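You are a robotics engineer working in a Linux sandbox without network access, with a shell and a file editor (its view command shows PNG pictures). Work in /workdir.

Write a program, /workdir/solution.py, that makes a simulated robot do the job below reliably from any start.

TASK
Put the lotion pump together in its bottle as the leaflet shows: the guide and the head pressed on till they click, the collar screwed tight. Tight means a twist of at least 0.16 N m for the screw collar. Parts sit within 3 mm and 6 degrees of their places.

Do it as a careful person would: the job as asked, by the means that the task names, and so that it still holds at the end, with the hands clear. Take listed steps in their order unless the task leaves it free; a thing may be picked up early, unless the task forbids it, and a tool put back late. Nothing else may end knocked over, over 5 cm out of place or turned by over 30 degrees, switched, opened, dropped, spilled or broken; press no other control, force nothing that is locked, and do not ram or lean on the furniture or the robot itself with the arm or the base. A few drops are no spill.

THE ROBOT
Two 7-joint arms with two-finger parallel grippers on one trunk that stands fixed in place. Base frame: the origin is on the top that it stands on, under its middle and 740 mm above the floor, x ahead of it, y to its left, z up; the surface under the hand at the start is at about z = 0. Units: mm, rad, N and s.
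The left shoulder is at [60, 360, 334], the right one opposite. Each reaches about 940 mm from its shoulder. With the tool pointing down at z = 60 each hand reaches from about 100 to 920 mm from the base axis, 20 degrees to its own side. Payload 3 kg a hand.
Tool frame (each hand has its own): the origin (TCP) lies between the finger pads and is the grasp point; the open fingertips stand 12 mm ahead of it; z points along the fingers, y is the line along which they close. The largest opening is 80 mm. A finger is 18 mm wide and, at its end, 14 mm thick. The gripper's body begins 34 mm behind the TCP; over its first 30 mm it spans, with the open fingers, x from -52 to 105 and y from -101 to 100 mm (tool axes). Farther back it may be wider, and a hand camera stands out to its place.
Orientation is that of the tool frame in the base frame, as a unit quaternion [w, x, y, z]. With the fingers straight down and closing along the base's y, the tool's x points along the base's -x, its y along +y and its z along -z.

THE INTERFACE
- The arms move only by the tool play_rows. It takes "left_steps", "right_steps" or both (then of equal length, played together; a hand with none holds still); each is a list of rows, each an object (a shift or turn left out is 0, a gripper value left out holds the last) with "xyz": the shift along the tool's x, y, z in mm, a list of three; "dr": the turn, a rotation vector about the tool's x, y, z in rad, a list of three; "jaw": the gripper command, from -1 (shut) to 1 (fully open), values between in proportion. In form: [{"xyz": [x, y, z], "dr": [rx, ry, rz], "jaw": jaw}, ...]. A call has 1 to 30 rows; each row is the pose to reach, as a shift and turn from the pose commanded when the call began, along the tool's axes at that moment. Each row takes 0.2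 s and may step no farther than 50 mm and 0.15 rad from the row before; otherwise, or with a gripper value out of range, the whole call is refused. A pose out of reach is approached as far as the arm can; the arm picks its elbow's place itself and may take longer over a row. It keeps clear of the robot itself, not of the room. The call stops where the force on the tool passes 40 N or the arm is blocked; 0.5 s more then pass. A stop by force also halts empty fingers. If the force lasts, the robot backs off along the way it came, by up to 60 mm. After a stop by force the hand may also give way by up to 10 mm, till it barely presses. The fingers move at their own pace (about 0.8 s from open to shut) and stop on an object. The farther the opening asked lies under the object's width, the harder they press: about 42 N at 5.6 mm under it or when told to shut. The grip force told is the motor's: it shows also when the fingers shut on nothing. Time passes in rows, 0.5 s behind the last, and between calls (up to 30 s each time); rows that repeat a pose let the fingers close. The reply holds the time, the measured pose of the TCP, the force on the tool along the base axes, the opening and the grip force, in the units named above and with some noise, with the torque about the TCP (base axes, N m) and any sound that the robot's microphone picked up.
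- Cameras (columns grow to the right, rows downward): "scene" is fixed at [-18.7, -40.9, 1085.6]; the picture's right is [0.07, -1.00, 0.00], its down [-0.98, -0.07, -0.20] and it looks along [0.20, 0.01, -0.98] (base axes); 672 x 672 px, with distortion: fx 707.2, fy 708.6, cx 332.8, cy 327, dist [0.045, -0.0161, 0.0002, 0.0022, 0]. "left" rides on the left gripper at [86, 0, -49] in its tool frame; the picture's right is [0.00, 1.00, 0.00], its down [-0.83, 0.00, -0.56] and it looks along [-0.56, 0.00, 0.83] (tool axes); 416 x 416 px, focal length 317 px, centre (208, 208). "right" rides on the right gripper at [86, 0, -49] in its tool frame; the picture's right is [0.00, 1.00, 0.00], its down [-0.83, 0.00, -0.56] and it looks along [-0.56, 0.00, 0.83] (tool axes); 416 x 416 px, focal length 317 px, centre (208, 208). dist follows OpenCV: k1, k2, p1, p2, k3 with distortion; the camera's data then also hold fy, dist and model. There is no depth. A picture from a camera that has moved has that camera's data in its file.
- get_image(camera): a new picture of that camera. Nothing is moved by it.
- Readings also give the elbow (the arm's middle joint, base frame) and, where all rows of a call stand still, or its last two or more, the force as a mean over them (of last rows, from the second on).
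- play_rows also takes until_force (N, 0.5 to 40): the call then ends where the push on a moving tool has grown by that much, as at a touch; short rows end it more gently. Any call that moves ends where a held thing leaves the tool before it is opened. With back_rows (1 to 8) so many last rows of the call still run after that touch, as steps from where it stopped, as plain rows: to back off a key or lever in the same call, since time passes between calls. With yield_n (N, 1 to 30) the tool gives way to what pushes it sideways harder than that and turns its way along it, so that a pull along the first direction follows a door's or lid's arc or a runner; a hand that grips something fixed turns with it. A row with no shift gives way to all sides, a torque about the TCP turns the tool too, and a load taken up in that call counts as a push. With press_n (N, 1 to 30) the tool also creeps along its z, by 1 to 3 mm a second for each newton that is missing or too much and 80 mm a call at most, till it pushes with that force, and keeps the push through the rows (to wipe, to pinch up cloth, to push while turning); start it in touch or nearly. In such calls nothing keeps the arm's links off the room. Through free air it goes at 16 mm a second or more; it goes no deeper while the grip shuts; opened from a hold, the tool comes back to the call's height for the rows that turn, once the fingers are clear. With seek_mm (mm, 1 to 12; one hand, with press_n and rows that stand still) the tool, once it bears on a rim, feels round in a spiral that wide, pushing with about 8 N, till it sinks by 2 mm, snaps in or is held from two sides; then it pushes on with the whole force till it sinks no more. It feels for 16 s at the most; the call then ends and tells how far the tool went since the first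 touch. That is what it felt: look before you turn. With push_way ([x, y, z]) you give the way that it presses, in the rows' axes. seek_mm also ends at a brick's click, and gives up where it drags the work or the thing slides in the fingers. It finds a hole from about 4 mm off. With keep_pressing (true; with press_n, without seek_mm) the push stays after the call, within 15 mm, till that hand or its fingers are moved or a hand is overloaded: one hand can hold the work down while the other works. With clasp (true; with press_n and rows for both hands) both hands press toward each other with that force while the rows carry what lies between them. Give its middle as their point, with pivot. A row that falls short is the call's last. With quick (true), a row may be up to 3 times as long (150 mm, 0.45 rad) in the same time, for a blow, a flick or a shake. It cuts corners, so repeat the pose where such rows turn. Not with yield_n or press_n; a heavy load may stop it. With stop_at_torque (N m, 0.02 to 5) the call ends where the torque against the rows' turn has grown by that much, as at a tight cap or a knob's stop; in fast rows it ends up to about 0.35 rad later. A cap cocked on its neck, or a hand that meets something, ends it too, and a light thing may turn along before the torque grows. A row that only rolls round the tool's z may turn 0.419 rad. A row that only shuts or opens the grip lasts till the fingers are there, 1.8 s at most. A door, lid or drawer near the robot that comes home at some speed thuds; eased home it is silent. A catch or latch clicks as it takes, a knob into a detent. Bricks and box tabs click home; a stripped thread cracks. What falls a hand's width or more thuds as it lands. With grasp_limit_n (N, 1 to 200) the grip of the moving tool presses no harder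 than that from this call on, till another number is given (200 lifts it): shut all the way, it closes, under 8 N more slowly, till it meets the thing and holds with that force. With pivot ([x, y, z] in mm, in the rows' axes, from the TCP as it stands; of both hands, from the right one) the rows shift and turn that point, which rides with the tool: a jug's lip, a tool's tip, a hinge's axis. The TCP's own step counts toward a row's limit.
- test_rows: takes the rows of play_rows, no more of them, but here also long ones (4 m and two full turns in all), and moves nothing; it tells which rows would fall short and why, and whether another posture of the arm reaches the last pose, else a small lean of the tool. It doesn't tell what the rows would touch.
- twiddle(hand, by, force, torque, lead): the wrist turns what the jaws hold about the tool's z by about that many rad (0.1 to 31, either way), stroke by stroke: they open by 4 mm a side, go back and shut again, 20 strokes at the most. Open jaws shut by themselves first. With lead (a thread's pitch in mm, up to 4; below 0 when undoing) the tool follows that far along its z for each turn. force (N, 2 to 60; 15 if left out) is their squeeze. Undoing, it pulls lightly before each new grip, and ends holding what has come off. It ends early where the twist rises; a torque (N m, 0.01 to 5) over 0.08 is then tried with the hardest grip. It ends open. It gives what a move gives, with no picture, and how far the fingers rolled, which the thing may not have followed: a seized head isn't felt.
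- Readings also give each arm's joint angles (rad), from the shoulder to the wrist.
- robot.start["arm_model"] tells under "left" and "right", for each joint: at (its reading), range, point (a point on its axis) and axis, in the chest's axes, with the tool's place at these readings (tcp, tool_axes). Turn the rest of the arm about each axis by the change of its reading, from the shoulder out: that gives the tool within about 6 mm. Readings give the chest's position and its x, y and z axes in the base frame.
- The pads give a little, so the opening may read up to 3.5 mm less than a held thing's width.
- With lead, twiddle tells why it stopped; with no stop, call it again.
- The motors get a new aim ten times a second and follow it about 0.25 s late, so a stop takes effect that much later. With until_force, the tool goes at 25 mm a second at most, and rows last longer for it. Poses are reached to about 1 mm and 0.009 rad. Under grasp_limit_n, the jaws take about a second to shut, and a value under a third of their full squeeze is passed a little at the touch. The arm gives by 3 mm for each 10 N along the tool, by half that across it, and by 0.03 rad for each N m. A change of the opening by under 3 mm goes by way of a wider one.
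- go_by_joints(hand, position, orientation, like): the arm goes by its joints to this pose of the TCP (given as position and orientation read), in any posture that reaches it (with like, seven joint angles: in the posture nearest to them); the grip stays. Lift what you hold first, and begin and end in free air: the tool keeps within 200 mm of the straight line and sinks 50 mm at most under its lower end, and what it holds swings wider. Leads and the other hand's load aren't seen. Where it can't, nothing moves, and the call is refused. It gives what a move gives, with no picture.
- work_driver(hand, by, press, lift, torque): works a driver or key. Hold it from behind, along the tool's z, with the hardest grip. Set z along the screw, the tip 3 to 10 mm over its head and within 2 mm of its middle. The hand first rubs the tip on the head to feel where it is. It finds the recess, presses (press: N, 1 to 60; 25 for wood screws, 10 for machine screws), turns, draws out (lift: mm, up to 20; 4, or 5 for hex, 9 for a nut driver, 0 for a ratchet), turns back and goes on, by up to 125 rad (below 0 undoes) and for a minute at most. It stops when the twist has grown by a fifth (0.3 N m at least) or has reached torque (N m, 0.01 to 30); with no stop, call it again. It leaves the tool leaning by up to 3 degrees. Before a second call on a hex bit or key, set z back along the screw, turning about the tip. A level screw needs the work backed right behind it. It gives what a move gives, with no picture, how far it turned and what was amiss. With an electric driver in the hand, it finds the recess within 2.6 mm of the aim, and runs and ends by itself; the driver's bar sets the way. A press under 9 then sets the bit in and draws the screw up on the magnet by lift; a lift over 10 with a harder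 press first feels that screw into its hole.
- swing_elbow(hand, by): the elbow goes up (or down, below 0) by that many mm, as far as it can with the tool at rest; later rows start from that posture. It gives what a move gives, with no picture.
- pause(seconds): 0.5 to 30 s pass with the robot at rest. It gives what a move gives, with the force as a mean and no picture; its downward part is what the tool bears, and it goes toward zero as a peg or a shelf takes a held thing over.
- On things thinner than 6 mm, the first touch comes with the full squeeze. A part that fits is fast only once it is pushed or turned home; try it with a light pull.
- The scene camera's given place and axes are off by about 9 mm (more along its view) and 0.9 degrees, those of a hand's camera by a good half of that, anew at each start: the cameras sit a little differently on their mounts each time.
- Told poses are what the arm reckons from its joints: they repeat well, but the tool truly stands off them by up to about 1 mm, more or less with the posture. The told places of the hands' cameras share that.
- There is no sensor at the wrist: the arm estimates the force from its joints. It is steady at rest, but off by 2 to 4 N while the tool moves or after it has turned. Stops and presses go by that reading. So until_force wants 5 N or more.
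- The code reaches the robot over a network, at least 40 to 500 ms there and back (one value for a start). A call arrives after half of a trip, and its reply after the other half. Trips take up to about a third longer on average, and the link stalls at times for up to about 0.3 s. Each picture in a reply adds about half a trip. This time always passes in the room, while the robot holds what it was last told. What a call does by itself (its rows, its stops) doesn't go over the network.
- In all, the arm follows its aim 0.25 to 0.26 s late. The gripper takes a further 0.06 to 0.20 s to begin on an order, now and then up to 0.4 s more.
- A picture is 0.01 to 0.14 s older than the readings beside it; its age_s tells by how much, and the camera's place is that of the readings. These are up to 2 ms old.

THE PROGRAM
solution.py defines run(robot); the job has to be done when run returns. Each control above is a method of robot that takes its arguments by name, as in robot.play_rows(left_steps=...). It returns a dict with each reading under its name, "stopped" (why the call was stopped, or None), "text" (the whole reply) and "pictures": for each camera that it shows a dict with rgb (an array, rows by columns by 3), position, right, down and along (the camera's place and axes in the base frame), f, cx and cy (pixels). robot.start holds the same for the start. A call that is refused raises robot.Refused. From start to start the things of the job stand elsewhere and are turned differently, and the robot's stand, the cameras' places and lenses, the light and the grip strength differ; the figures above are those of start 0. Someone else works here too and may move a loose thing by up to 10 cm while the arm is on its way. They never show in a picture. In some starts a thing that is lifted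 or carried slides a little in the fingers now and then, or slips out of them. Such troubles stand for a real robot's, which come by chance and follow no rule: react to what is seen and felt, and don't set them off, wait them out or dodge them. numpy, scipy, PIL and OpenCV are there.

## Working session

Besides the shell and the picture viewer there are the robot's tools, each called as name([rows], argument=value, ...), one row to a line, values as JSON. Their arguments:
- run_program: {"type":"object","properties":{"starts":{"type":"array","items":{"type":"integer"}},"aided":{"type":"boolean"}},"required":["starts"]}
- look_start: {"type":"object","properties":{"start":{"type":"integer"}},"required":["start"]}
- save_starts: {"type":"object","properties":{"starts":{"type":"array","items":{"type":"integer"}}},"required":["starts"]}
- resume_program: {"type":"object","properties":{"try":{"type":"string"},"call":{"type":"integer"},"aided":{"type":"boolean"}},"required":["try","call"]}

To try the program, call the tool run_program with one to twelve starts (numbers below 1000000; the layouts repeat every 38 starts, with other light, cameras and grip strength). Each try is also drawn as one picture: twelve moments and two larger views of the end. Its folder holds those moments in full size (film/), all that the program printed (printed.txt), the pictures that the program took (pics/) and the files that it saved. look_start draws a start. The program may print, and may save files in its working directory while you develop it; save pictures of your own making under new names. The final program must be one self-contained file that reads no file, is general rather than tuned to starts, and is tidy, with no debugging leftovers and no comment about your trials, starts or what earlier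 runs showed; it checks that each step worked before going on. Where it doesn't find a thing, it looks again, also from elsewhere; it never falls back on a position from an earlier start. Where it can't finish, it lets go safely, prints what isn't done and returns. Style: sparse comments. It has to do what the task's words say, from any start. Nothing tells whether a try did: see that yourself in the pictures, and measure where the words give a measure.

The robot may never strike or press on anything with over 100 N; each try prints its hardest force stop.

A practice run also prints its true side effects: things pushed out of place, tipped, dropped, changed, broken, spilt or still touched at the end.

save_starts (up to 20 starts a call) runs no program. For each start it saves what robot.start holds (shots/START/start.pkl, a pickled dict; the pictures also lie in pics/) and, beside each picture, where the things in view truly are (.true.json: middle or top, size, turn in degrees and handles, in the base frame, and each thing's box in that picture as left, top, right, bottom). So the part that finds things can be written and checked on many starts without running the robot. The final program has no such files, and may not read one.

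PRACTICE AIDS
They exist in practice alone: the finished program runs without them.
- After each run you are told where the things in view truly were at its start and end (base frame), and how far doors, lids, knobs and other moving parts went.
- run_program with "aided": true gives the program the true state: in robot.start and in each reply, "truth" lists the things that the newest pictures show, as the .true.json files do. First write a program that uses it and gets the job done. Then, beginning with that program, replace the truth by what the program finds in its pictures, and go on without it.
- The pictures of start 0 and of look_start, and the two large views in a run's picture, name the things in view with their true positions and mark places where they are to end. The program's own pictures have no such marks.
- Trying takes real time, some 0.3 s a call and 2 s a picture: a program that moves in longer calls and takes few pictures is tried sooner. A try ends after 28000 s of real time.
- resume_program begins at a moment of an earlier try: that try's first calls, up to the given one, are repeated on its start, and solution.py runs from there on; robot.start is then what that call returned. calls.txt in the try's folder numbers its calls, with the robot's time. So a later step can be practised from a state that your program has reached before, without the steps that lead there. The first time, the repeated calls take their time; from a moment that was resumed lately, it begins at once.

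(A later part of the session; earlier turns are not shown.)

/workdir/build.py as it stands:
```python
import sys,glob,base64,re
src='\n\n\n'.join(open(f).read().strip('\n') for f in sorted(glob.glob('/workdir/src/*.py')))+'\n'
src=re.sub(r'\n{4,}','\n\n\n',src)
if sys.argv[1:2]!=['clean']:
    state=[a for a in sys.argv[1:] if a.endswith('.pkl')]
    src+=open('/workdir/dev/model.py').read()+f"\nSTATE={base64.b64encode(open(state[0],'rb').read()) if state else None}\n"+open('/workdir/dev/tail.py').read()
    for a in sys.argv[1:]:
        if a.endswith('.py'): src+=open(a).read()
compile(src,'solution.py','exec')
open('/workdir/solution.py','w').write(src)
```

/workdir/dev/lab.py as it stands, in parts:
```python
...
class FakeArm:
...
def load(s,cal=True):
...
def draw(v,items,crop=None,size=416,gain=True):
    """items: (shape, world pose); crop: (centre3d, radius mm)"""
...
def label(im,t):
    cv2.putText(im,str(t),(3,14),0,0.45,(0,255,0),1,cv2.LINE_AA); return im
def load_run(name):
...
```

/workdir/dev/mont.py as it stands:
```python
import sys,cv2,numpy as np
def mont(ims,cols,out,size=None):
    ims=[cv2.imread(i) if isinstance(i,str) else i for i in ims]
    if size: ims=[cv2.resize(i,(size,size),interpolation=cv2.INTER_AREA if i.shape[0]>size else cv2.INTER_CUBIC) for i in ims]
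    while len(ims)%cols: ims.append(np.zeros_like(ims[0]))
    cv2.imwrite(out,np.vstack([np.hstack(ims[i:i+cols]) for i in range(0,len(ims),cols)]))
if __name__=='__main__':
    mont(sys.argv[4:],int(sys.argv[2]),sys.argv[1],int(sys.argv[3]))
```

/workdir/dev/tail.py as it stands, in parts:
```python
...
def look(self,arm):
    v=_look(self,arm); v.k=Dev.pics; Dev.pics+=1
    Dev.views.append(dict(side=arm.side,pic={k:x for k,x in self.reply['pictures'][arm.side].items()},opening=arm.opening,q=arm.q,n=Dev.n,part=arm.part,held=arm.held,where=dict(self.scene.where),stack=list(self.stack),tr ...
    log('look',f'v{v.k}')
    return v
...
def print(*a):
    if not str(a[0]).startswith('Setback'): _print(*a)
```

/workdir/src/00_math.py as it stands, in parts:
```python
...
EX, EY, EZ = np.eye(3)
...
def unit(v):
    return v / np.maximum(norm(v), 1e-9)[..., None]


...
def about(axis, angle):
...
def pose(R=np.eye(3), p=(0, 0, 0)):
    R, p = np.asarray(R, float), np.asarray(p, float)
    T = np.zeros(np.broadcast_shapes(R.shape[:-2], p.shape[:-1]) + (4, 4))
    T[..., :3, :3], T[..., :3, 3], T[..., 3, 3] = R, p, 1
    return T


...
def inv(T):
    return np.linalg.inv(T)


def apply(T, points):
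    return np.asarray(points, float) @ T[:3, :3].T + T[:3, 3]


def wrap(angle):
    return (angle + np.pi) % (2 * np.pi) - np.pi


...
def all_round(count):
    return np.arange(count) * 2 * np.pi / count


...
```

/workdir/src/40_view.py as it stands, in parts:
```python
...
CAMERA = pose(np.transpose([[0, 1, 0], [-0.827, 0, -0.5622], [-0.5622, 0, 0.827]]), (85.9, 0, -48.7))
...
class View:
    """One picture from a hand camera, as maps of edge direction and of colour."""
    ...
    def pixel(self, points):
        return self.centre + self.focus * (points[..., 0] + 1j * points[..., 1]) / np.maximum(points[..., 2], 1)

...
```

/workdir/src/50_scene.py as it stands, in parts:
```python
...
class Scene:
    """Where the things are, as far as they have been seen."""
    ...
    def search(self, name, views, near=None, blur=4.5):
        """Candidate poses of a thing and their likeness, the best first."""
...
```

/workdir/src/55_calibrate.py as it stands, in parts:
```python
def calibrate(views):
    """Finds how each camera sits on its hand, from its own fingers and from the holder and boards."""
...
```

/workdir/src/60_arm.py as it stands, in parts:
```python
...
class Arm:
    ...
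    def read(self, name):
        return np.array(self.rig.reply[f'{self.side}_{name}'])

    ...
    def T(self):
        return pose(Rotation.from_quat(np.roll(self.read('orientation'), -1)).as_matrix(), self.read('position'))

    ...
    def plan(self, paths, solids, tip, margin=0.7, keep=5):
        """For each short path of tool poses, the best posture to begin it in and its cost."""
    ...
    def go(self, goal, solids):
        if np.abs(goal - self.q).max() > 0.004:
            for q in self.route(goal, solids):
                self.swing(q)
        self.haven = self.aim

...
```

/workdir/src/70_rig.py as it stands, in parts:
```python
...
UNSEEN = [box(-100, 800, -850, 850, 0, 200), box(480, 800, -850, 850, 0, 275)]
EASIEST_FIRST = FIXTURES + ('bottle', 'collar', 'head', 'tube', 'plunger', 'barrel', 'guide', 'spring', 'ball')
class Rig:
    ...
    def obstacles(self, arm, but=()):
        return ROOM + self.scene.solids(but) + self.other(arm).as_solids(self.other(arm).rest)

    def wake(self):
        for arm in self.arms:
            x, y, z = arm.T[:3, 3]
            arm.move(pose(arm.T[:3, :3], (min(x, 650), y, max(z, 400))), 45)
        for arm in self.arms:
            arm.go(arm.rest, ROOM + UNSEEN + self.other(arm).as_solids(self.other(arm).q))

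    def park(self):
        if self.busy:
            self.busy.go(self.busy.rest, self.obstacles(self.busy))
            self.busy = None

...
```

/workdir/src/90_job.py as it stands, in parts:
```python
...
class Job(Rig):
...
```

View /workdir/runs/034_start11/film.png

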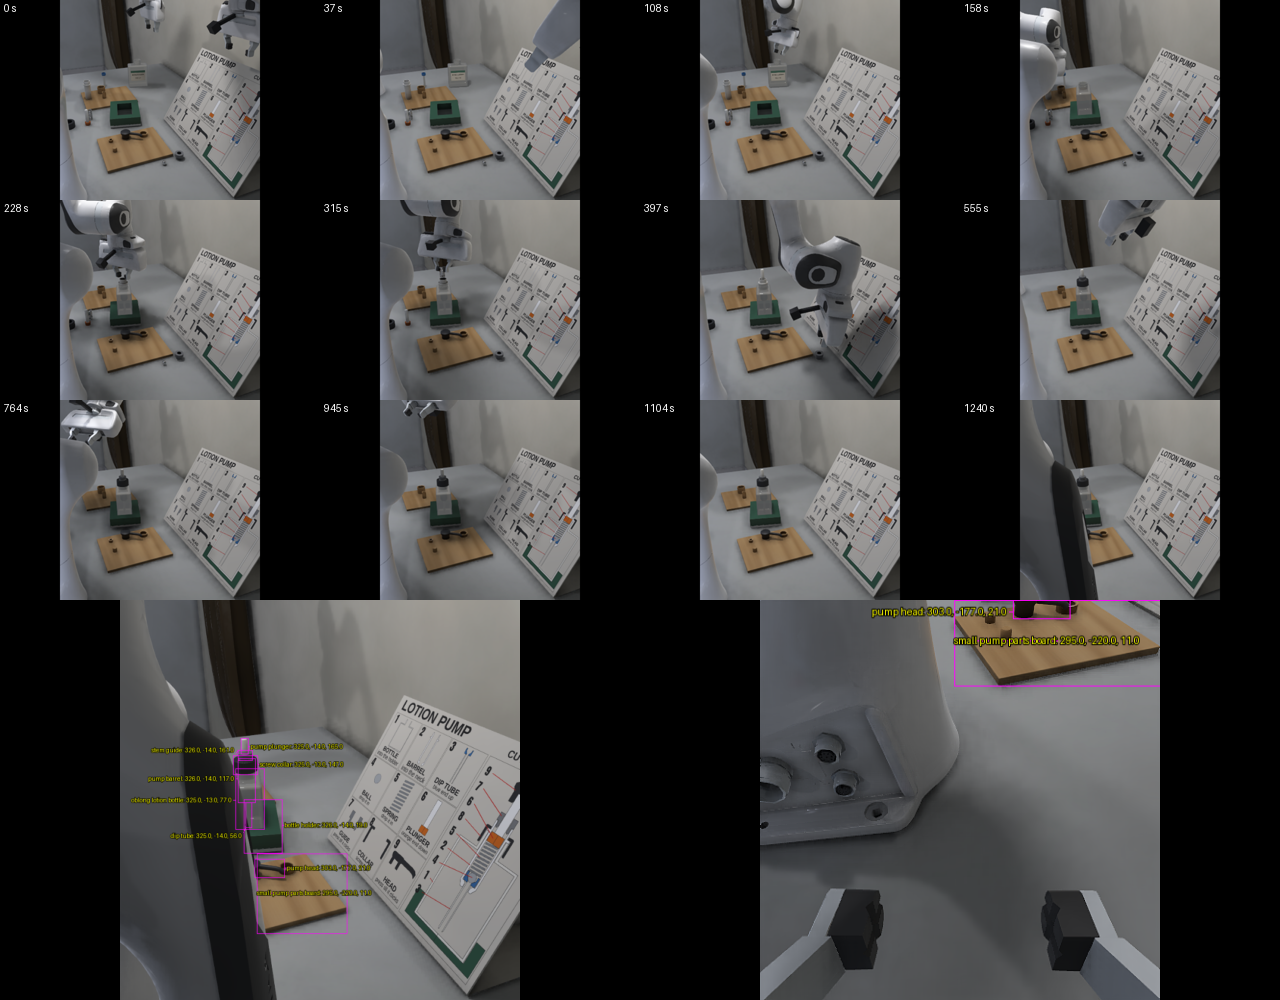

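```bash
cd /workdir && tail -12 runs/034_start11/log.txt | cut -c1-200; cat > /tmp/m.py <<'E'
exec(open('/workdir/dev/lab.py').read())
ims=[]
for s in (11,18,0,2,3,5,7,9,12):
    f=glob.glob(f'shots/{s}/pics/*scene.png')[0]
    im=cv2.imread(f).astype(np.float32); im=(255*(im/np.quantile(im,0.99)).clip(0,1)**0.7).astype(np.uint8)
    ims.append(label(cv2.resize(im,(440,440)),s))
cv2.imwrite('view/a.png',np.vstack([np.hstack(ims[i:i+3]) for i in (0,3,6)]))
E
python3 /tmp/m.py
cat > /tmp/s4.py <<'E'
exec(open('/workdir/dev/lab.py').read())
import json,resource
arms={h:FakeArm(h) for h in('left','right')}
fs=[f for f in sorted(glob.glob('runs/034_start4/pics/*.png')) if '/000_' not in f]
V=[]
for i,f in enumerate(fs):
    p=json.load(open(f[:-4]+'.json')); p['rgb']=cv2.imread(f)[...,::-1].copy()
    side='left' if 'left' in f else 'right'
    V.append(View(arms[side],p,25.3 if i in (7,15) else 80))
print(len(V),resource.getrusage(0).ru_maxrss//1024)
t=time.time();calibrate(V); print('cal',time.time()-t,resource.getrusage(0).ru_maxrss//1024,flush=True)
sc=Scene()
for n in EASIEST_FIRST:
    t=time.time();P,S=sc.search(n,V); sc.where[n]=P[0]; print(n,S[0],P[0][:3,3],time.time()-t,resource.getrusage(0).ru_maxrss//1024,flush=True)
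E
timeout 500 python3 /tmp/s4.py
```

```text
 764 1234.8       . go_by_joints r [ 171.7 -692.2  101. ] dq 0.112 o 53.3 stopped (right hand): the arm was blocked (forearm on something outside); the commanded pose is now the measured one 
 764 1234.8       TROUBLE inspect a move was stopped (stopped (right hand): the arm was blocked (forearm on something outside); the commanded pose is now the measured one)
 764 1234.8 recover
 764 1234.8 fetch collar
 764 1234.8   locate collar
 764 1234.8     inspect collar T[ 187.4 -645.3   21.4]tilt88.3
 765 1235.9       . go_by_joints r [ 143.3 -690.9   75.4] dq 0.062 o 53.3  
 766 1235.9       look v248
 767 1238.4       . go_by_joints r [ 112.6 -597.5   94.8] dq 0.021 o 53.3  
 768 1240.0       . go_by_joints r [  79.6 -557.6   88.3] dq 1.038 o 53.3 stopped (right hand): the arm was blocked; the commanded pose is now the measured one 
 768 1240.0       TROUBLE inspect a move was stopped (stopped (right hand): the arm was blocked; the commanded pose is now the measured one)
 768 1240.0 END guide 1407s real 249 pics
16 131
cal 8.532846927642822 414
holder 0.6001036124451211 [212.33  -8.29   0.  ] 0.8573458194732666 414
large board 0.6145045595123919 [268.97 211.67   0.  ] 1.1925454139709473 414
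small board 0.6532944025656567 [ 245.49 -219.76    0.  ] 1.092897653579712 414
leaflet 0.3188368903950501 [ 402.38 -270.16    1.89] 1.0629935264587402 414
bottle 0.4923618594462736 [320.08 315.97   8.63] 2.1636204719543457 414
collar 0.5815671438241349 [439.45  -4.84   0.3 ] 0.7967321872711182 414
head 0.4476985117393338 [ 211.36 -225.84    9.86] 0.887826681137085 414
tube 0.47502122364212546 [364.  56.   0.] 0.6756906509399414 414
plunger 0.4944743350726055 [ 152.15 -181.12    9.15] 0.597538948059082 414
barrel 0.49334203804213345 [106.63 133.36   0.03] 1.4634108543395996 414
guide 0.39725677899000483 [   5.9  -101.45    2.04] 1.2461669445037842 414
spring 0.32370291503750565 [ 157.89 -266.07    9.16] 0.5653746128082275 414
ball 0.4572891030777428 [ 219.81 -277.04    9.  ] 0.201676607131958 414
```

View /workdir/view/a.png

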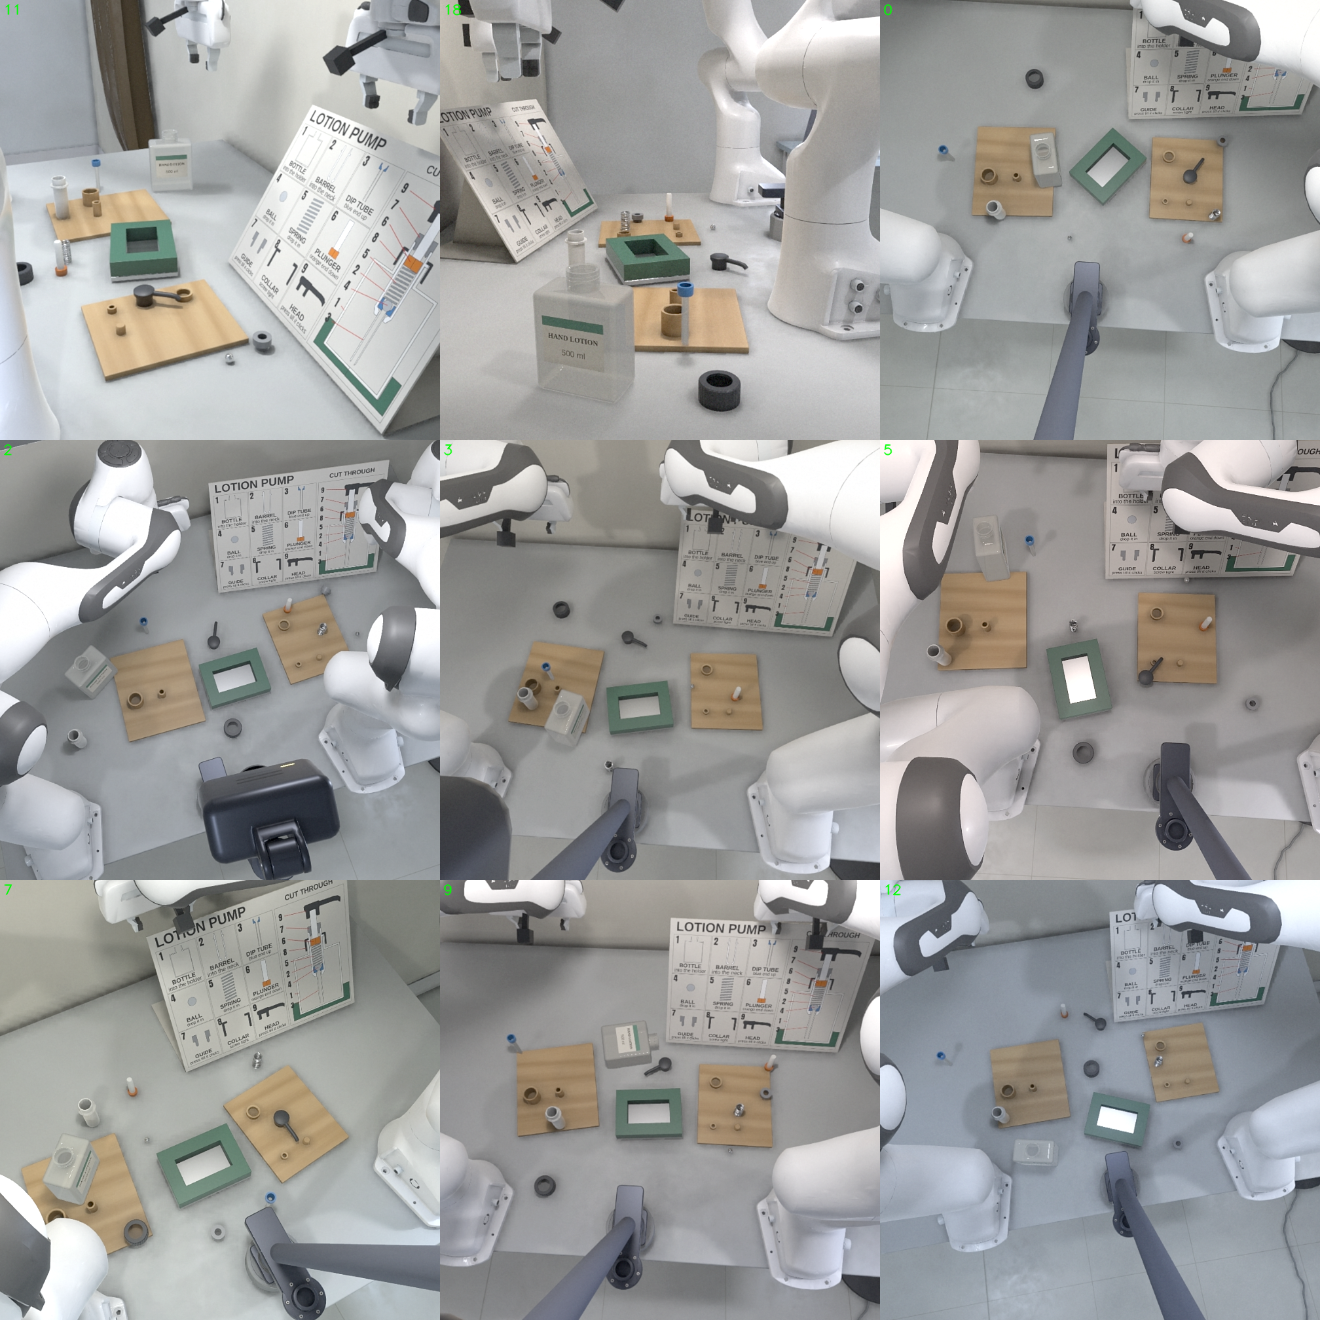

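```bash
cd /workdir && cat > /tmp/m.py <<'E'
exec(open('/workdir/dev/lab.py').read())
import json
for s in range(40):
    p=json.load(open(glob.glob(f'shots/{s}/pics/*scene.json')[0]))['position']
    if p[2]<900 or abs(p[1])>150: print(s,p,end='; ')
print()
ims=[]
for r in ('034_11','034_18'):
    V=load_run(r)
    for P in ([20,-620,60],[20,620,60]):
        c=[]
        for k,x in enumerate(V.raw):
            p=x['pic']; d=np.array(P)-p['position']; z=d@p['along']
            if z>100 and max(abs(d@p['right']),abs(d@p['down']))<0.7*z: c.append((max(abs(d@p['right']),abs(d@p['down']))/z,k))
        c.sort(); print(r,P,c[:6])
        for _,k in c[:(5 if r=='034_11' and P[1]<0 else 1)]: ims.append(label(draw(V[k],[],size=330),f'{r} v{k} {V[k].T[:3,3].round()}'))
while len(ims)%4: ims.append(0*ims[0])
cv2.imwrite('view/a.png',np.vstack([np.hstack(ims[i:i+4]) for i in range(0,len(ims),4)]))
E
python3 /tmp/m.py; grep -rl -i "lamp" runs/*/*.txt runs/*/pics/*.json shots 2>/dev/null | head; ls runs/034_start18
```

```text
1 [218.1, 826.5, 374.6]; 5 [15.4, 152.7, 1039.4]; 7 [-90.7, 184.5, 1043.0]; 10 [106.5, -809.4, 478.5]; 11 [106.5, -881.7, 481.4]; 13 [-97.7, -3.2, 876.6]; 16 [14.8, 715.2, 683.2]; 17 [15.7, 153.5, 1078.9]; 18 [296.0, 1097.0, 328.2]; 19 [-561.0, 373.3, 480.1]; 22 [-439.9, 571.6, 384.6]; 24 [62.9, 730.4, 794.2]; 27 [-99.4, 11.3, 876.1]; 30 [173.0, -773.9, 404.1]; 31 [-92.8, 14.9, 881.7]; 32 [170.4, -1030.6, 409.5]; 33 [26.6, -159.1, 1087.5]; 34 [69.2, -833.8, 489.0]; 36 [221.4, -1006.6, 401.8]; 
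034_11 [20, -620, 60] [(np.float64(0.6565871193241932), 229), (np.float64(0.666686310343708), 120), (np.float64(0.6667071746893873), 147)]
034_11 [20, 620, 60] [(np.float64(0.6416766725798402), 176), (np.float64(0.6551668374027766), 211), (np.float64(0.6622725415453128), 113), (np.float64(0.6664796525473815), 166), (np.float64(0.6814332783673972), 165), (np.float64(0.6972340864410347), 196)]
034_18 [20, -620, 60] []
034_18 [20, 620, 60] [(np.float64(0.6873443396344164), 94)]
shots/13/start.pkl
shots/19/start.pkl
shots/16/start.pkl
calls.txt
film
film.png
log.txt
pics
printed.txt
solution.py
state_110_barrel.pkl
state_140_tube.pkl
state_168_ball.pkl
state_199_spring.pkl
state_227_plunger.pkl
state_257_guide.pkl
state_292_collar.pkl
state_41_bottle.pkl
views.pkl
```

View /workdir/view/a.png

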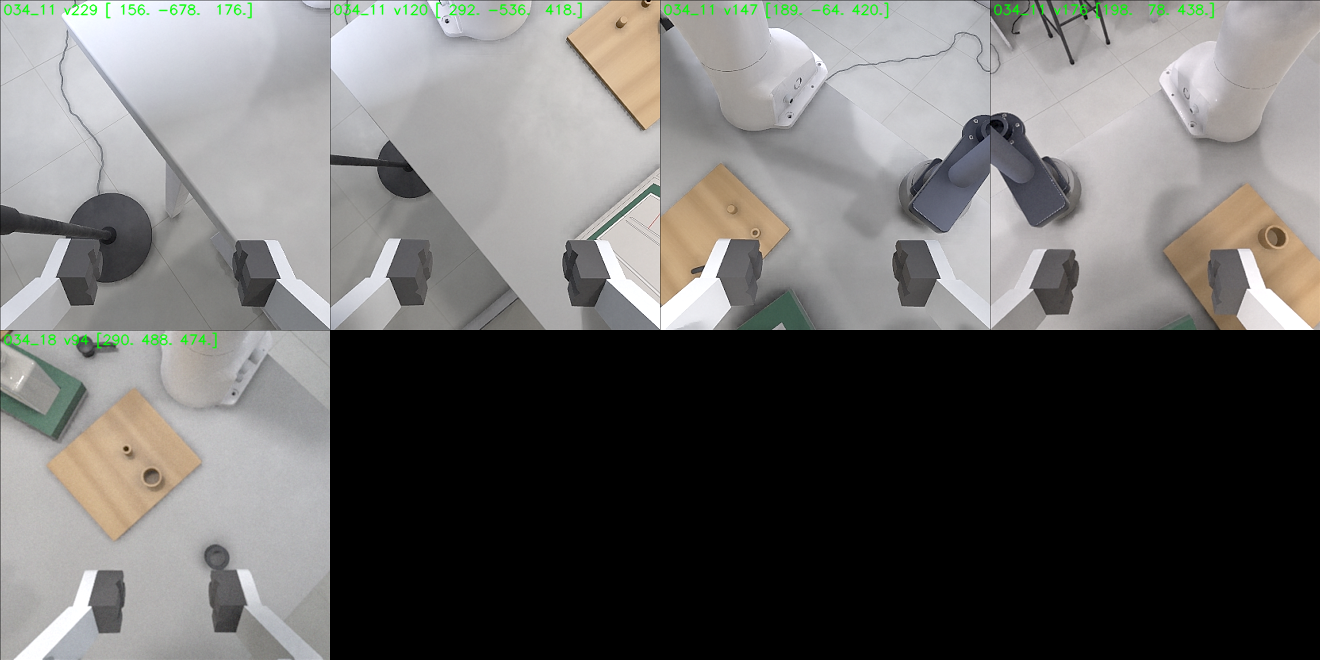

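```bash
cd /workdir && for s in 13 16 19; do grep -a -o -i ".\{20\}lamp.\{20\}" shots/$s/start.pkl | head -2 | cat -v | cut -c1-120; done; cat > /tmp/m.py <<'E'
exec(open('/workdir/dev/lab.py').read())
ims=[]
for s in (1,10,16,19,22,24,30,32,36):
    f=glob.glob(f'shots/{s}/pics/*scene.png')[0]
    im=cv2.imread(f).astype(np.float32); im=(255*(im/np.quantile(im,0.99)).clip(0,1)**0.7).astype(np.uint8)
    ims.append(label(cv2.resize(im,(440,440)),s))
cv2.imwrite('view/a.png',np.vstack([np.hstack(ims[i:i+3]) for i in (0,3,6)]))
import json
P=[]
for f in glob.glob('shots/*/pics/*.true.json'):
    d=json.load(open(f))
    for t in (d if isinstance(d,list) else d.get('things',d)):
        if t['name'] not in ('lotion pump leaflet',): P.append((int(f.split('/')[1]),t['name'],*t['centre']))
P=sorted(set(P),key=lambda p:p[3]); print(P[:5],P[-8:]); P.sort(key=lambda p:p[2]); print(P[:8],P[-5:])
E
python3 /tmp/m.py
```

```text
^kl\ik^ik_ln^km^km^jlampboqcoqbno`lnanocqran
_im_km`mn^lm^ll^km_klamp_loanqaoqanqdpscnpam
cip`hncjo\glZgk^gl`glamp`ln_klakoamo]hjblo`j
bkoblq`hnbkobko`jl`klampcnr_io\dm^fnckq`kp^j
XSXVQYVO]ZQ_ZOc\Mh_OlaMpcPreOwiQwhOxiNziO{jQ
[(19, 'stem guide', 349.0, -502.0, 9.0), (33, 'pump head', 312.0, -502.0, 12.0), (37, 'stem guide', 354.0, -458.0, 9.0), (2, 'steel valve ball', 284.0, -455.0, 6.0), (32, 'pump head', 231.0, -451.0, 12.0)] [(24, 'screw collar', 370.0, 441.0, 11.0), (27, 'oblong lotion bottle', 244.0, 443.0, 27.0), (30, 'oblong lotion bottle', 238.0, 460.0, 27.0), (31, 'pump barrel', 340.0, 471.0, 43.0), (18, 'dip tube', 259.0, 474.0, 47.0), (5, 'pump barrel', 227.0, 480.0, 52.0), (18, 'oblong lotion bottle', 372.0, 548.0, 67.0), (18, 'screw collar', 232.0, 581.0, 11.0)]
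[(20, 'screw collar', 6.0, 107.0, 11.0), (4, 'stem guide', 8.0, -104.0, 9.0), (22, 'screw collar', 20.0, 177.0, 11.0), (19, 'pump plunger', 27.0, -148.0, 31.0), (27, 'dip tube', 30.0, 206.0, 38.0), (33, 'pump plunger', 32.0, -125.0, 31.0), (15, 'screw collar', 46.0, -101.0, 11.0), (5, 'screw collar', 48.0, 175.0, 11.0)] [(23, 'screw collar', 568.0, 150.0, 11.0), (26, 'dip tube', 571.0, 96.0, 38.0), (8, 'dip tube', 577.0, 227.0, 38.0), (26, 'pump barrel', 590.0, 205.0, 43.0), (23, 'pump head', 598.0, 67.0, 12.0)]
```

View /workdir/view/a.png

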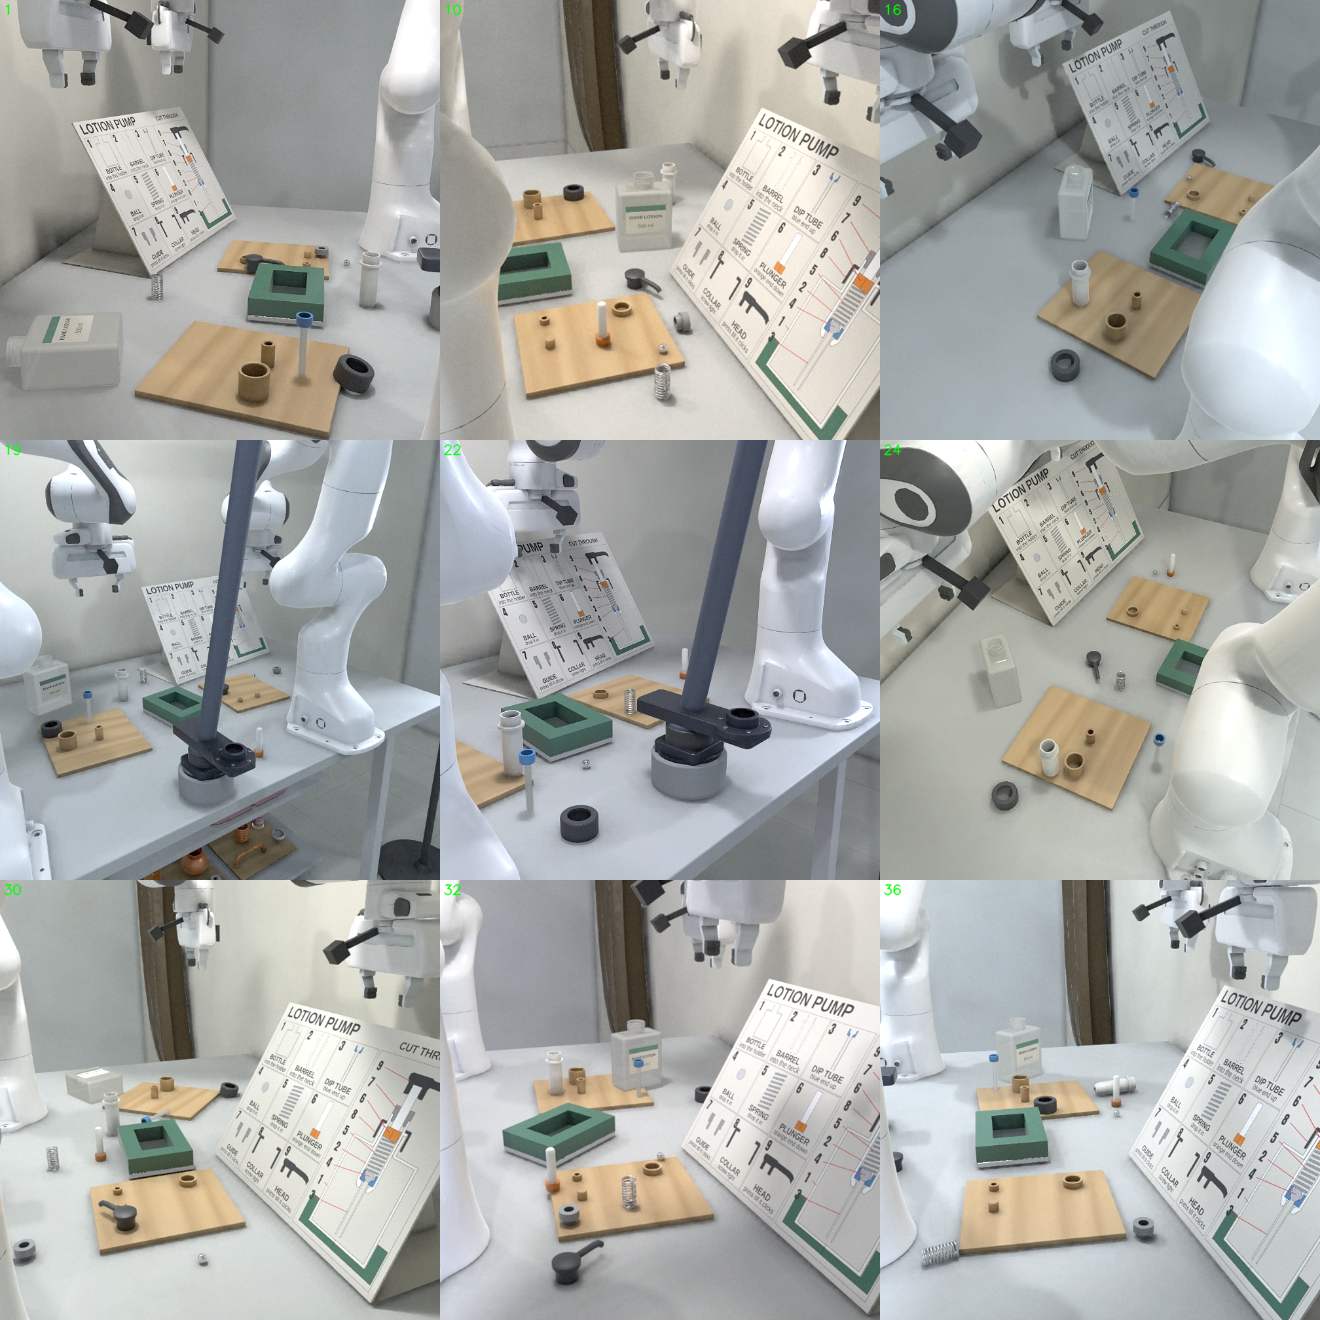

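```bash
cd /workdir && cat > dev/round.py <<'E'
def _run(robot):
    job=Job(robot); job.wake()
    for arm in job.arms:
        for eye,aim in (((480,50*arm.outward,520),(100,-800*arm.outward,500)),((400,-250*arm.outward,520),(100,-900*arm.outward,300))):
            a=unit(np.subtract(aim,eye)*1.0); r=unit(np.cross(a,EZ)); C=pose(np.array([r,np.cross(a,r),a]).T,eye)
            tools=C@pose(about(2,all_round(12)))@inv(CAMERA)
            q,c=arm.plan(tools[:,None],job.obstacles(arm)+UNSEEN,arm.tip,margin=15,keep=8)
            if c.min()<np.inf:
                job.go(arm,q[np.argmin(c+np.abs(wrap(all_round(12))))],UNSEEN); job.look(arm)
    job.park()
E
python3 build.py dev/round.py
```

```text
(no output)
```

run_program(starts=[11,18,0], aided=true)

```text
start 11: the program ran to its end; ended at 37 s after 29 calls; force stops 0; side effects: none; picture: runs/035_start11/film.png
truly, at the start (base frame, mm): bottle holder middle [326.0, -14.0, 19.0], turned 76.0 degrees; oblong lotion bottle middle [479.0, 288.0, 67.0], turned 166.0 degrees; pump barrel middle [219.0, 195.0, 52.0], turned 58.0 degrees; dip tube middle [317.0, 326.0, 38.0], turned 63.0 degrees; steel valve ball middle [354.0, -330.0, 6.0], turned 161.0 degrees; pump spring middle [198.0, 25.0, 20.0], turned 74.0 degrees; pump plunger middle [184.0, -14.0, 31.0], turned 84.0 degrees; stem guide middle [407.0, -320.0, 9.0], turned 56.0 degrees; screw collar middle [118.0, -5.0, 11.0], turned 13.0 degrees; pump head middle [303.0, -177.0, 21.0], turned -34.0 degrees; lotion pump leaflet middle [553.0, -300.0, 133.0], turned -90.0 degrees; large pump parts board middle [305.0, 190.0, 20.0], turned -90.0 degrees; small pump parts board middle [295.0, -220.0, 11.0], turned -90.0 degrees
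truly, at the end (base frame, mm): bottle holder middle [326.0, -14.0, 19.0], turned 76.0 degrees; oblong lotion bottle middle [479.0, 288.0, 67.0], turned 166.0 degrees; pump barrel middle [219.0, 195.0, 52.0], turned 58.0 degrees; dip tube middle [317.0, 326.0, 38.0], turned 63.0 degrees; steel valve ball middle [354.0, -330.0, 6.0], turned 161.0 degrees; pump spring middle [198.0, 25.0, 20.0], turned 74.0 degrees; pump plunger middle [184.0, -14.0, 31.0], turned 84.0 degrees; stem guide middle [407.0, -320.0, 9.0], turned 56.0 degrees; screw collar middle [118.0, -5.0, 11.0], turned 13.0 degrees; pump head middle [303.0, -177.0, 21.0], turned -34.0 degrees
  23   37.0 END holder 30s real 4 pics

start 18: the program ran to its end; ended at 36 s after 31 calls; force stops 0; side effects: none; picture: runs/035_start18/film.png
truly, at the start (base frame, mm): bottle holder middle [305.0, 178.0, 19.0], turned 104.0 degrees; oblong lotion bottle middle [372.0, 548.0, 67.0], turned 158.0 degrees; pump barrel middle [415.0, 241.0, 43.0], turned 21.0 degrees; dip tube middle [259.0, 474.0, 47.0], turned 138.0 degrees; steel valve ball middle [159.0, -60.0, 6.0], turned 82.0 degrees; pump spring middle [345.0, -33.0, 29.0], turned -54.0 degrees; pump plunger middle [251.0, -105.0, 40.0], turned -119.0 degrees; stem guide middle [321.0, -99.0, 18.0], turned 61.0 degrees; screw collar middle [232.0, 581.0, 11.0], turned 91.0 degrees; pump head middle [163.0, 195.0, 12.0], turned 137.0 degrees; lotion pump leaflet middle [568.0, -79.0, 133.0], turned -106.0 degrees; large pump parts board middle [286.0, 383.0, 20.0], turned -94.0 degrees; small pump parts board middle [298.0, -32.0, 11.0], turned -88.0 degrees
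truly, at the end (base frame, mm): bottle holder middle [305.0, 178.0, 19.0], turned 104.0 degrees; oblong lotion bottle middle [372.0, 548.0, 67.0], turned 158.0 degrees; pump barrel middle [415.0, 241.0, 43.0], turned 21.0 degrees; dip tube middle [259.0, 474.0, 47.0], turned 138.0 degrees; steel valve ball middle [159.0, -60.0, 6.0], turned 82.0 degrees; pump spring middle [345.0, -33.0, 29.0], turned -54.0 degrees; pump plunger middle [251.0, -105.0, 40.0], turned -119.0 degrees; stem guide middle [321.0, -99.0, 18.0], turned 61.0 degrees; screw collar middle [232.0, 581.0, 11.0], turned 91.0 degrees; pump head middle [163.0, 195.0, 12.0], turned 137.0 degrees; panel lamp button middle [20.0, -620.0, 444.0], slid to -0.0 (shut 0.0, open 3.0)
truly, parts that move: panel lamp button slides from 0 (shut) to 3 (open) mm: -0 at the start, -0 to -0 on the way, -0 at the end
  25   36.2 END holder 31s real 4 pics

start 0: the program ran to its end; ended at 39 s after 28 calls; force stops 0; side effects: none; picture: runs/035_start0/film.png
truly, at the start (base frame, mm): bottle holder middle [309.0, -31.0, 19.0], turned -40.0 degrees; oblong lotion bottle middle [301.0, 110.0, 76.0], turned -169.0 degrees; pump barrel middle [182.0, 214.0, 52.0], turned 93.0 degrees; dip tube middle [311.0, 345.0, 38.0], turned 99.0 degrees; steel valve ball middle [136.0, 48.0, 6.0], turned 30.0 degrees; pump spring middle [207.0, -281.0, 29.0], turned 167.0 degrees; pump plunger middle [151.0, -223.0, 31.0], turned -21.0 degrees; stem guide middle [388.0, -299.0, 18.0], turned 179.0 degrees; screw collar middle [528.0, 164.0, 11.0], turned -147.0 degrees; pump head middle [312.0, -235.0, 21.0], turned -34.0 degrees; lotion pump leaflet middle [552.0, -275.0, 133.0], turned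 -85.0 degrees; small pump parts board middle [295.0, -220.0, 11.0], turned -90.0 degrees
truly, at the end (base frame, mm): bottle holder middle [309.0, -31.0, 19.0], turned -40.0 degrees; oblong lotion bottle middle [301.0, 110.0, 76.0], turned -169.0 degrees; pump barrel middle [182.0, 214.0, 52.0], turned 93.0 degrees; dip tube middle [311.0, 345.0, 38.0], turned 99.0 degrees; steel valve ball middle [136.0, 48.0, 6.0], turned 30.0 degrees; pump spring middle [207.0, -281.0, 29.0], turned 167.0 degrees; pump plunger middle [151.0, -223.0, 31.0], turned -21.0 degrees; stem guide middle [388.0, -299.0, 18.0], turned 179.0 degrees; screw collar middle [528.0, 164.0, 11.0], turned -147.0 degrees; pump head middle [312.0, -235.0, 21.0], turned -34.0 degrees
  22   38.5 END holder 31s real 4 pics
```

```bash
cd /workdir && cat > /tmp/m.py <<'E'
exec(open('/workdir/dev/lab.py').read())
ims=[]
for r in ('035_11','035_18','035_0'):
    V=load_run(r)
    for k in range(4):
        im=label(draw(V[k],[],size=350),f'{r} v{k} {V[k].T[:3,3].round()}')
        if r=='035_18':
            p=V[k].pixel(apply(inv(V[k].T),[20,-620,444]))*350/416; cv2.circle(im,(int(p.real),int(p.imag)),3,(0,0,255),1)
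        ims.append(im)
cv2.imwrite('view/a.png',np.vstack([np.hstack(ims[i:i+4]) for i in range(0,len(ims),4)]))
E
python3 /tmp/m.py
```

```text
(no output)
```

View /workdir/view/a.png

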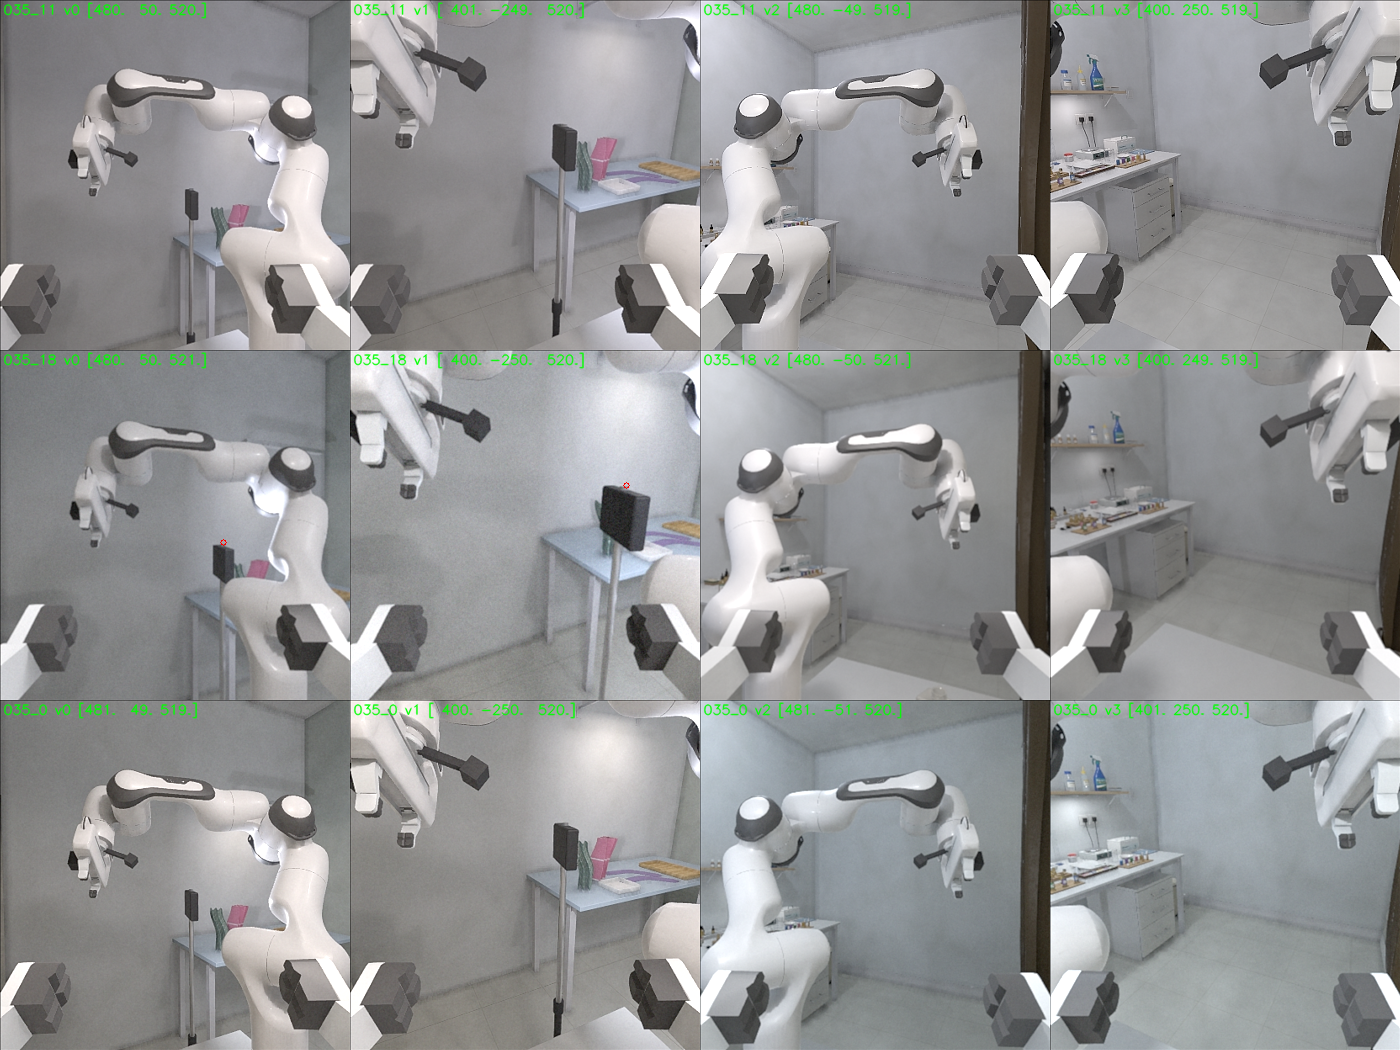

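```bash
cd /workdir && cat > /tmp/m.py <<'E'
exec(open('/workdir/dev/lab.py').read())
import json
def tri(V,px):
    A=np.zeros((3,3));b=np.zeros(3)
    for v,p in zip(V,px):
        p=complex(*p)*416/350-v.centre; d=unit(v.T[:3,:3]@[p.real,p.imag,v.focus]); M=np.eye(3)-np.outer(d,d); A+=M; b+=M@v.T[:3,3]
    return np.linalg.solve(A,b)
V=load_run('035_11'); print(tri([V[0],V[1]],[(191,188),(213,124)]))
V=load_run('035_0'); print(tri([V[0],V[1]],[(191,190),(215,123)]))
out=[]
for s in range(38):
    T={}
    for f in glob.glob(f'shots/{s}/pics/*.true.json'):
        d=json.load(open(f))
        for t in (d if isinstance(d,list) else d.get('things',d)): T[t['name']]=t['centre']
    nom={'bottle holder':(310,-20),'large pump parts board':(305,190),'small pump parts board':(295,-220),'lotion pump leaflet':(553,-300)}
    d=np.array([np.subtract(T[k][:2],v) for k,v in nom.items() if k in T]); out.append((s,*np.median(d,0).round().astype(int).tolist()))
print(sorted(out,key=lambda o:o[2]))
E
python3 /tmp/m.py; for s in 12 2; do grep -n "TROUBLE\|REFUSED\|HEARD" runs/034_start$s/log.txt | head -12 | cut -c1-260; done
```

```text
[  14.75 -840.71  443.53]
[   7.88 -850.12  439.71]
[(2, 0, -106), (36, -8, -100), (33, 0, -98), (6, -1, -96), (19, -8, -94), (32, 12, -88), (37, 17, -45), (23, -9, -23), (34, 0, -10), (13, 16, -9), (14, -12, -6), (0, -1, 0), (1, -12, 0), (11, 0, 0), (12, -14, 0), (29, -10, 0), (16, 0, 2), (3, -6, 8), (9, -4, 8), (4, -54, 14), (22, -46, 49), (20, -20, 50), (28, -3, 52), (26, -20, 53), (15, 12, 54), (35, -43, 54), (27, -62, 56), (7, -47, 57), (10, -67, 71), (24, 0, 100), (8, 10, 105), (21, -8, 105), (31, 0, 105), (17, -10, 112), (30, 5, 129), (18, -1, 196), (25, -6, 202), (5, 2, 217)]
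340: 266  392.9   TROUBLE insert the barrel would not go in
583: 467  647.5   TROUBLE insert the barrel would not go in
679: 522  734.5     TROUBLE hover a move fell short (out of reach)
682: 523  737.5   TROUBLE recover a move fell short (out of reach)
685: 524  738.5   TROUBLE recover a move fell short (out of reach)
688: 525  739.4   TROUBLE recover a move fell short (out of reach)
691: 526  740.4   TROUBLE recover a move fell short (out of reach)
694: 527  741.4   TROUBLE recover a move fell short (out of reach)
697: 528  742.4   TROUBLE recover a move fell short (out of reach)
89:  62  120.0     TROUBLE hover a move fell short (out of reach)
163: 111  211.7     TROUBLE pick the bottle slipped out of the fingers
169: 112  212.4       TROUBLE survey a move was stopped (stopped (left hand): the held thing left the tool; the commanded pose is now the measured one)
721: 471  682.7     REFUSED go_by_joints was refused (it found no way there; nothing moved)
724: 473  686.1     REFUSED go_by_joints was refused (it found no way there; nothing moved)
743: 485  706.3     HEARD snap
816: 529  767.6   TROUBLE screw no clear way for the arm
1008: 665  990.7     TROUBLE locate the collar is nowhere to be seen
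1189: 792 1184.7     TROUBLE locate the collar is nowhere to be seen
1378: 925 1381.3     TROUBLE locate the collar is nowhere to be seen
1563:1056 1569.6     TROUBLE locate the collar is nowhere to be seen
1748:1185 1761.4     TROUBLE locate the collar is nowhere to be seen
```

```bash
cd /workdir && sed -n '80,92p;140,170p' runs/034_start2/log.txt | cut -c1-220; echo; sed -n '800,817p' runs/034_start2/log.txt | cut -c1-200
```

```text
  56  109.5     . l 2   [363.5 213.  132. ] F [ 0.6 -0.8  2.1] M [-0.04, -0.06, -0.05] o 45.8   
  57  111.0     . l 1 jaw  [364.4 212.8 132. ] F [0.2 0.3 2.5] M [-0.23, -0.01, -0.11] o 33.6   
  58  112.2     . l 3   [364.5 212.9 139.9] F [0.5 0.6 0.5] M [-0.19, -0.03, -0.26] o 33.6   
  59  113.3     . l 3   [375.1 206.1 177.8] F [-1.  -0.2 -2. ] M [-0.13, -0.1, -0.2] o 33.6   
  59  113.3 = fetch -> left
  59  113.3 insert left
  59  113.3   hover left arr(24, 4, 4) 46.00 arr(24,)
  60  114.4     . go_by_joints l [375.6 205.7 218.2] dq 0.009 o 33.6  
  62  120.0     . l 18   [ 153.8 -200.7  155.8] F [0.4 0.5 1.6] M [-0.27, 0.2, -0.12] o 0.0   SHORT e arm can: row 8 (row 8: the arm would meet the other arm; short by 19.0 mm and 0.035 rad)
  62  120.0     TROUBLE hover a move fell short (out of reach)
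  62  120.0 recover
  63  126.6   . l 30   [376.5 205.2 218.4] F [ 1.8 -1.   1.1] M [-0.18, 0.03, -0.2] o 0.0   
  63  126.6 fetch bottle
  95  187.5       . go_by_joints r [382.7  92.8 205. ] dq 0.028 o 79.4  
  96  187.5       look v34
  97  189.4       . go_by_joints r [354.9 161.6 178.5] dq 0.029 o 79.4  
  98  189.4       look v35
  98  189.4     = inspect -> [0.41,T[378.8  88.4   9.5]tilt0.0]
  98  189.4       bottle err[-0.2  0.4  0.5] z[9.0, 143.0] age0
  98  189.4   pick bottle Hold(0.7,left,w35,at[  0.    0.  126.7],z[0.38, -0.0, -0.92])
  99  197.5     . go_by_joints r [ 567.2 -220.4  441.4] dq 0.027 o 79.4  
 100  199.4     . go_by_joints r [ 406.4 -590.5  488.2] dq 0.026 o 79.4  
 101  201.6     . l 1 jaw  [407.6 589.9 487.3] F [-0.5  0.3  2.9] M [0.13, -0.34, -0.23] o 45.8   
 102  202.9     . go_by_joints l [508.8 308.8 374.1] dq 0.023 o 45.8  
 103  204.3     . go_by_joints l [386.6  70.7 181.6] dq 0.027 o 45.8  
 104  204.3     look v36
 104  204.3     confirm bottle [v36]
 104  204.3     CONF bottle [650.6 650.5] [1085.2 1085.2] 0.002143260181473396
 105  204.3     test every row is in reach
 106  206.8     . l 3  {'until_force': 10} [379.8  86.6 142. ] F [-1.6 -0.8  0.1] M [0.08, -0.36, 0.08] o 45.8   
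 107  206.8     look v37
 107  206.8     confirm bottle [v37]
 107  206.8     CONF bottle [749.8 748.4] [1191. 1191.] 0.011877427439487187
 108  207.9     . l 2   [378.2  88.2 136. ] F [-1.1 -0.7  1.1] M [0.01, -0.28, 0.02] o 45.8   
 109  209.4     . l 1 jaw  [378.1  87.6 135.7] F [-0.5 -2.1  0.6] M [0.19, -0.15, 0.0] o 34.6   
 110  210.6     . l 3   [378.2  87.6 143.5] F [-0.6 -0.7  0.2] M [0.11, -0.18, -0.17] o 34.6   
 111  211.7     TROUBLE pick the bottle slipped out of the fingers
 111  211.7 recover
 111  211.7 fetch bottle
 111  211.7   locate bottle
 111  211.7     survey
 112  212.4       . go_by_joints l [385.6  74.  181.5] dq 0.397 o 0.0 stopped (left hand): the held thing left the tool; the commanded pose is now the measured one 
 112  212.4       TROUBLE survey a move was stopped (stopped (left hand): the held thing left the tool; the commanded pose is now the measured one)
 112  212.4 recover

 521  752.8     . r 3   [235.6 -73.9 238.7] F [-4.  -0.4 -0.6] M [0.09, -0.35, 0.29] o 41.6   
 522  752.8     look v155
 523  754.5     . r 5   [ 304.8 -142.5  238.6] F [-4.2  0.4  0.4] M [-0.04, -0.33, 0.2] o 41.6   
 524  754.5     look v156
 524  754.5     = find_stack [v154,v155,v156] -> True
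 524  754.5   = take_aim -> True
 524  754.5       collar err[ 0.3 -0.   1.8] z[212.0, 235.0] age0 | guide err[-0.2  0.3  1.3] z[152.0, 170.0] age0 held T[-7.5 -0.  23.7]tilt157.6
 525  756.0   . r 3   [ 261.4 -116.7  239.8] F [-2.9 -1.8  0.3] M [0.16, -0.34, 0.16] o 41.6   
 526  758.9   . r 12  {'until_force': 6} [ 261.2 -117.1  211. ] F [-2.   1.9  0.2] M [-0.07, -0.08, 0.23] o 41.6   
 526  758.9   feed right T[ 261.3 -117.3  163.1]tilt157.6
 527  765.5     . r 30  {'until_force': 6} [ 261.4 -117.1  162.6] F [-0.1 -0.4 -0.7] M [-0.05, -0.14, -0.15] o 41.6   
 527  765.5   = feed -> True
 527  765.5   let_go right
 528  766.4     . r 1 jaw  [ 261.4 -117.1  162.5] F [-0.2  0.  -1. ] M [-0.07, -0.1, -0.2] o 52.8   
 529  767.6     . r 3   [ 261.1 -117.5  207.7] F [ 1.2 -1.1 -2.2] M [0.06, 0.03, -0.27] o 52.8   
 529  767.6 screw
 529  767.6   TROUBLE screw no clear way for the arm
 529  767.6 recover
```

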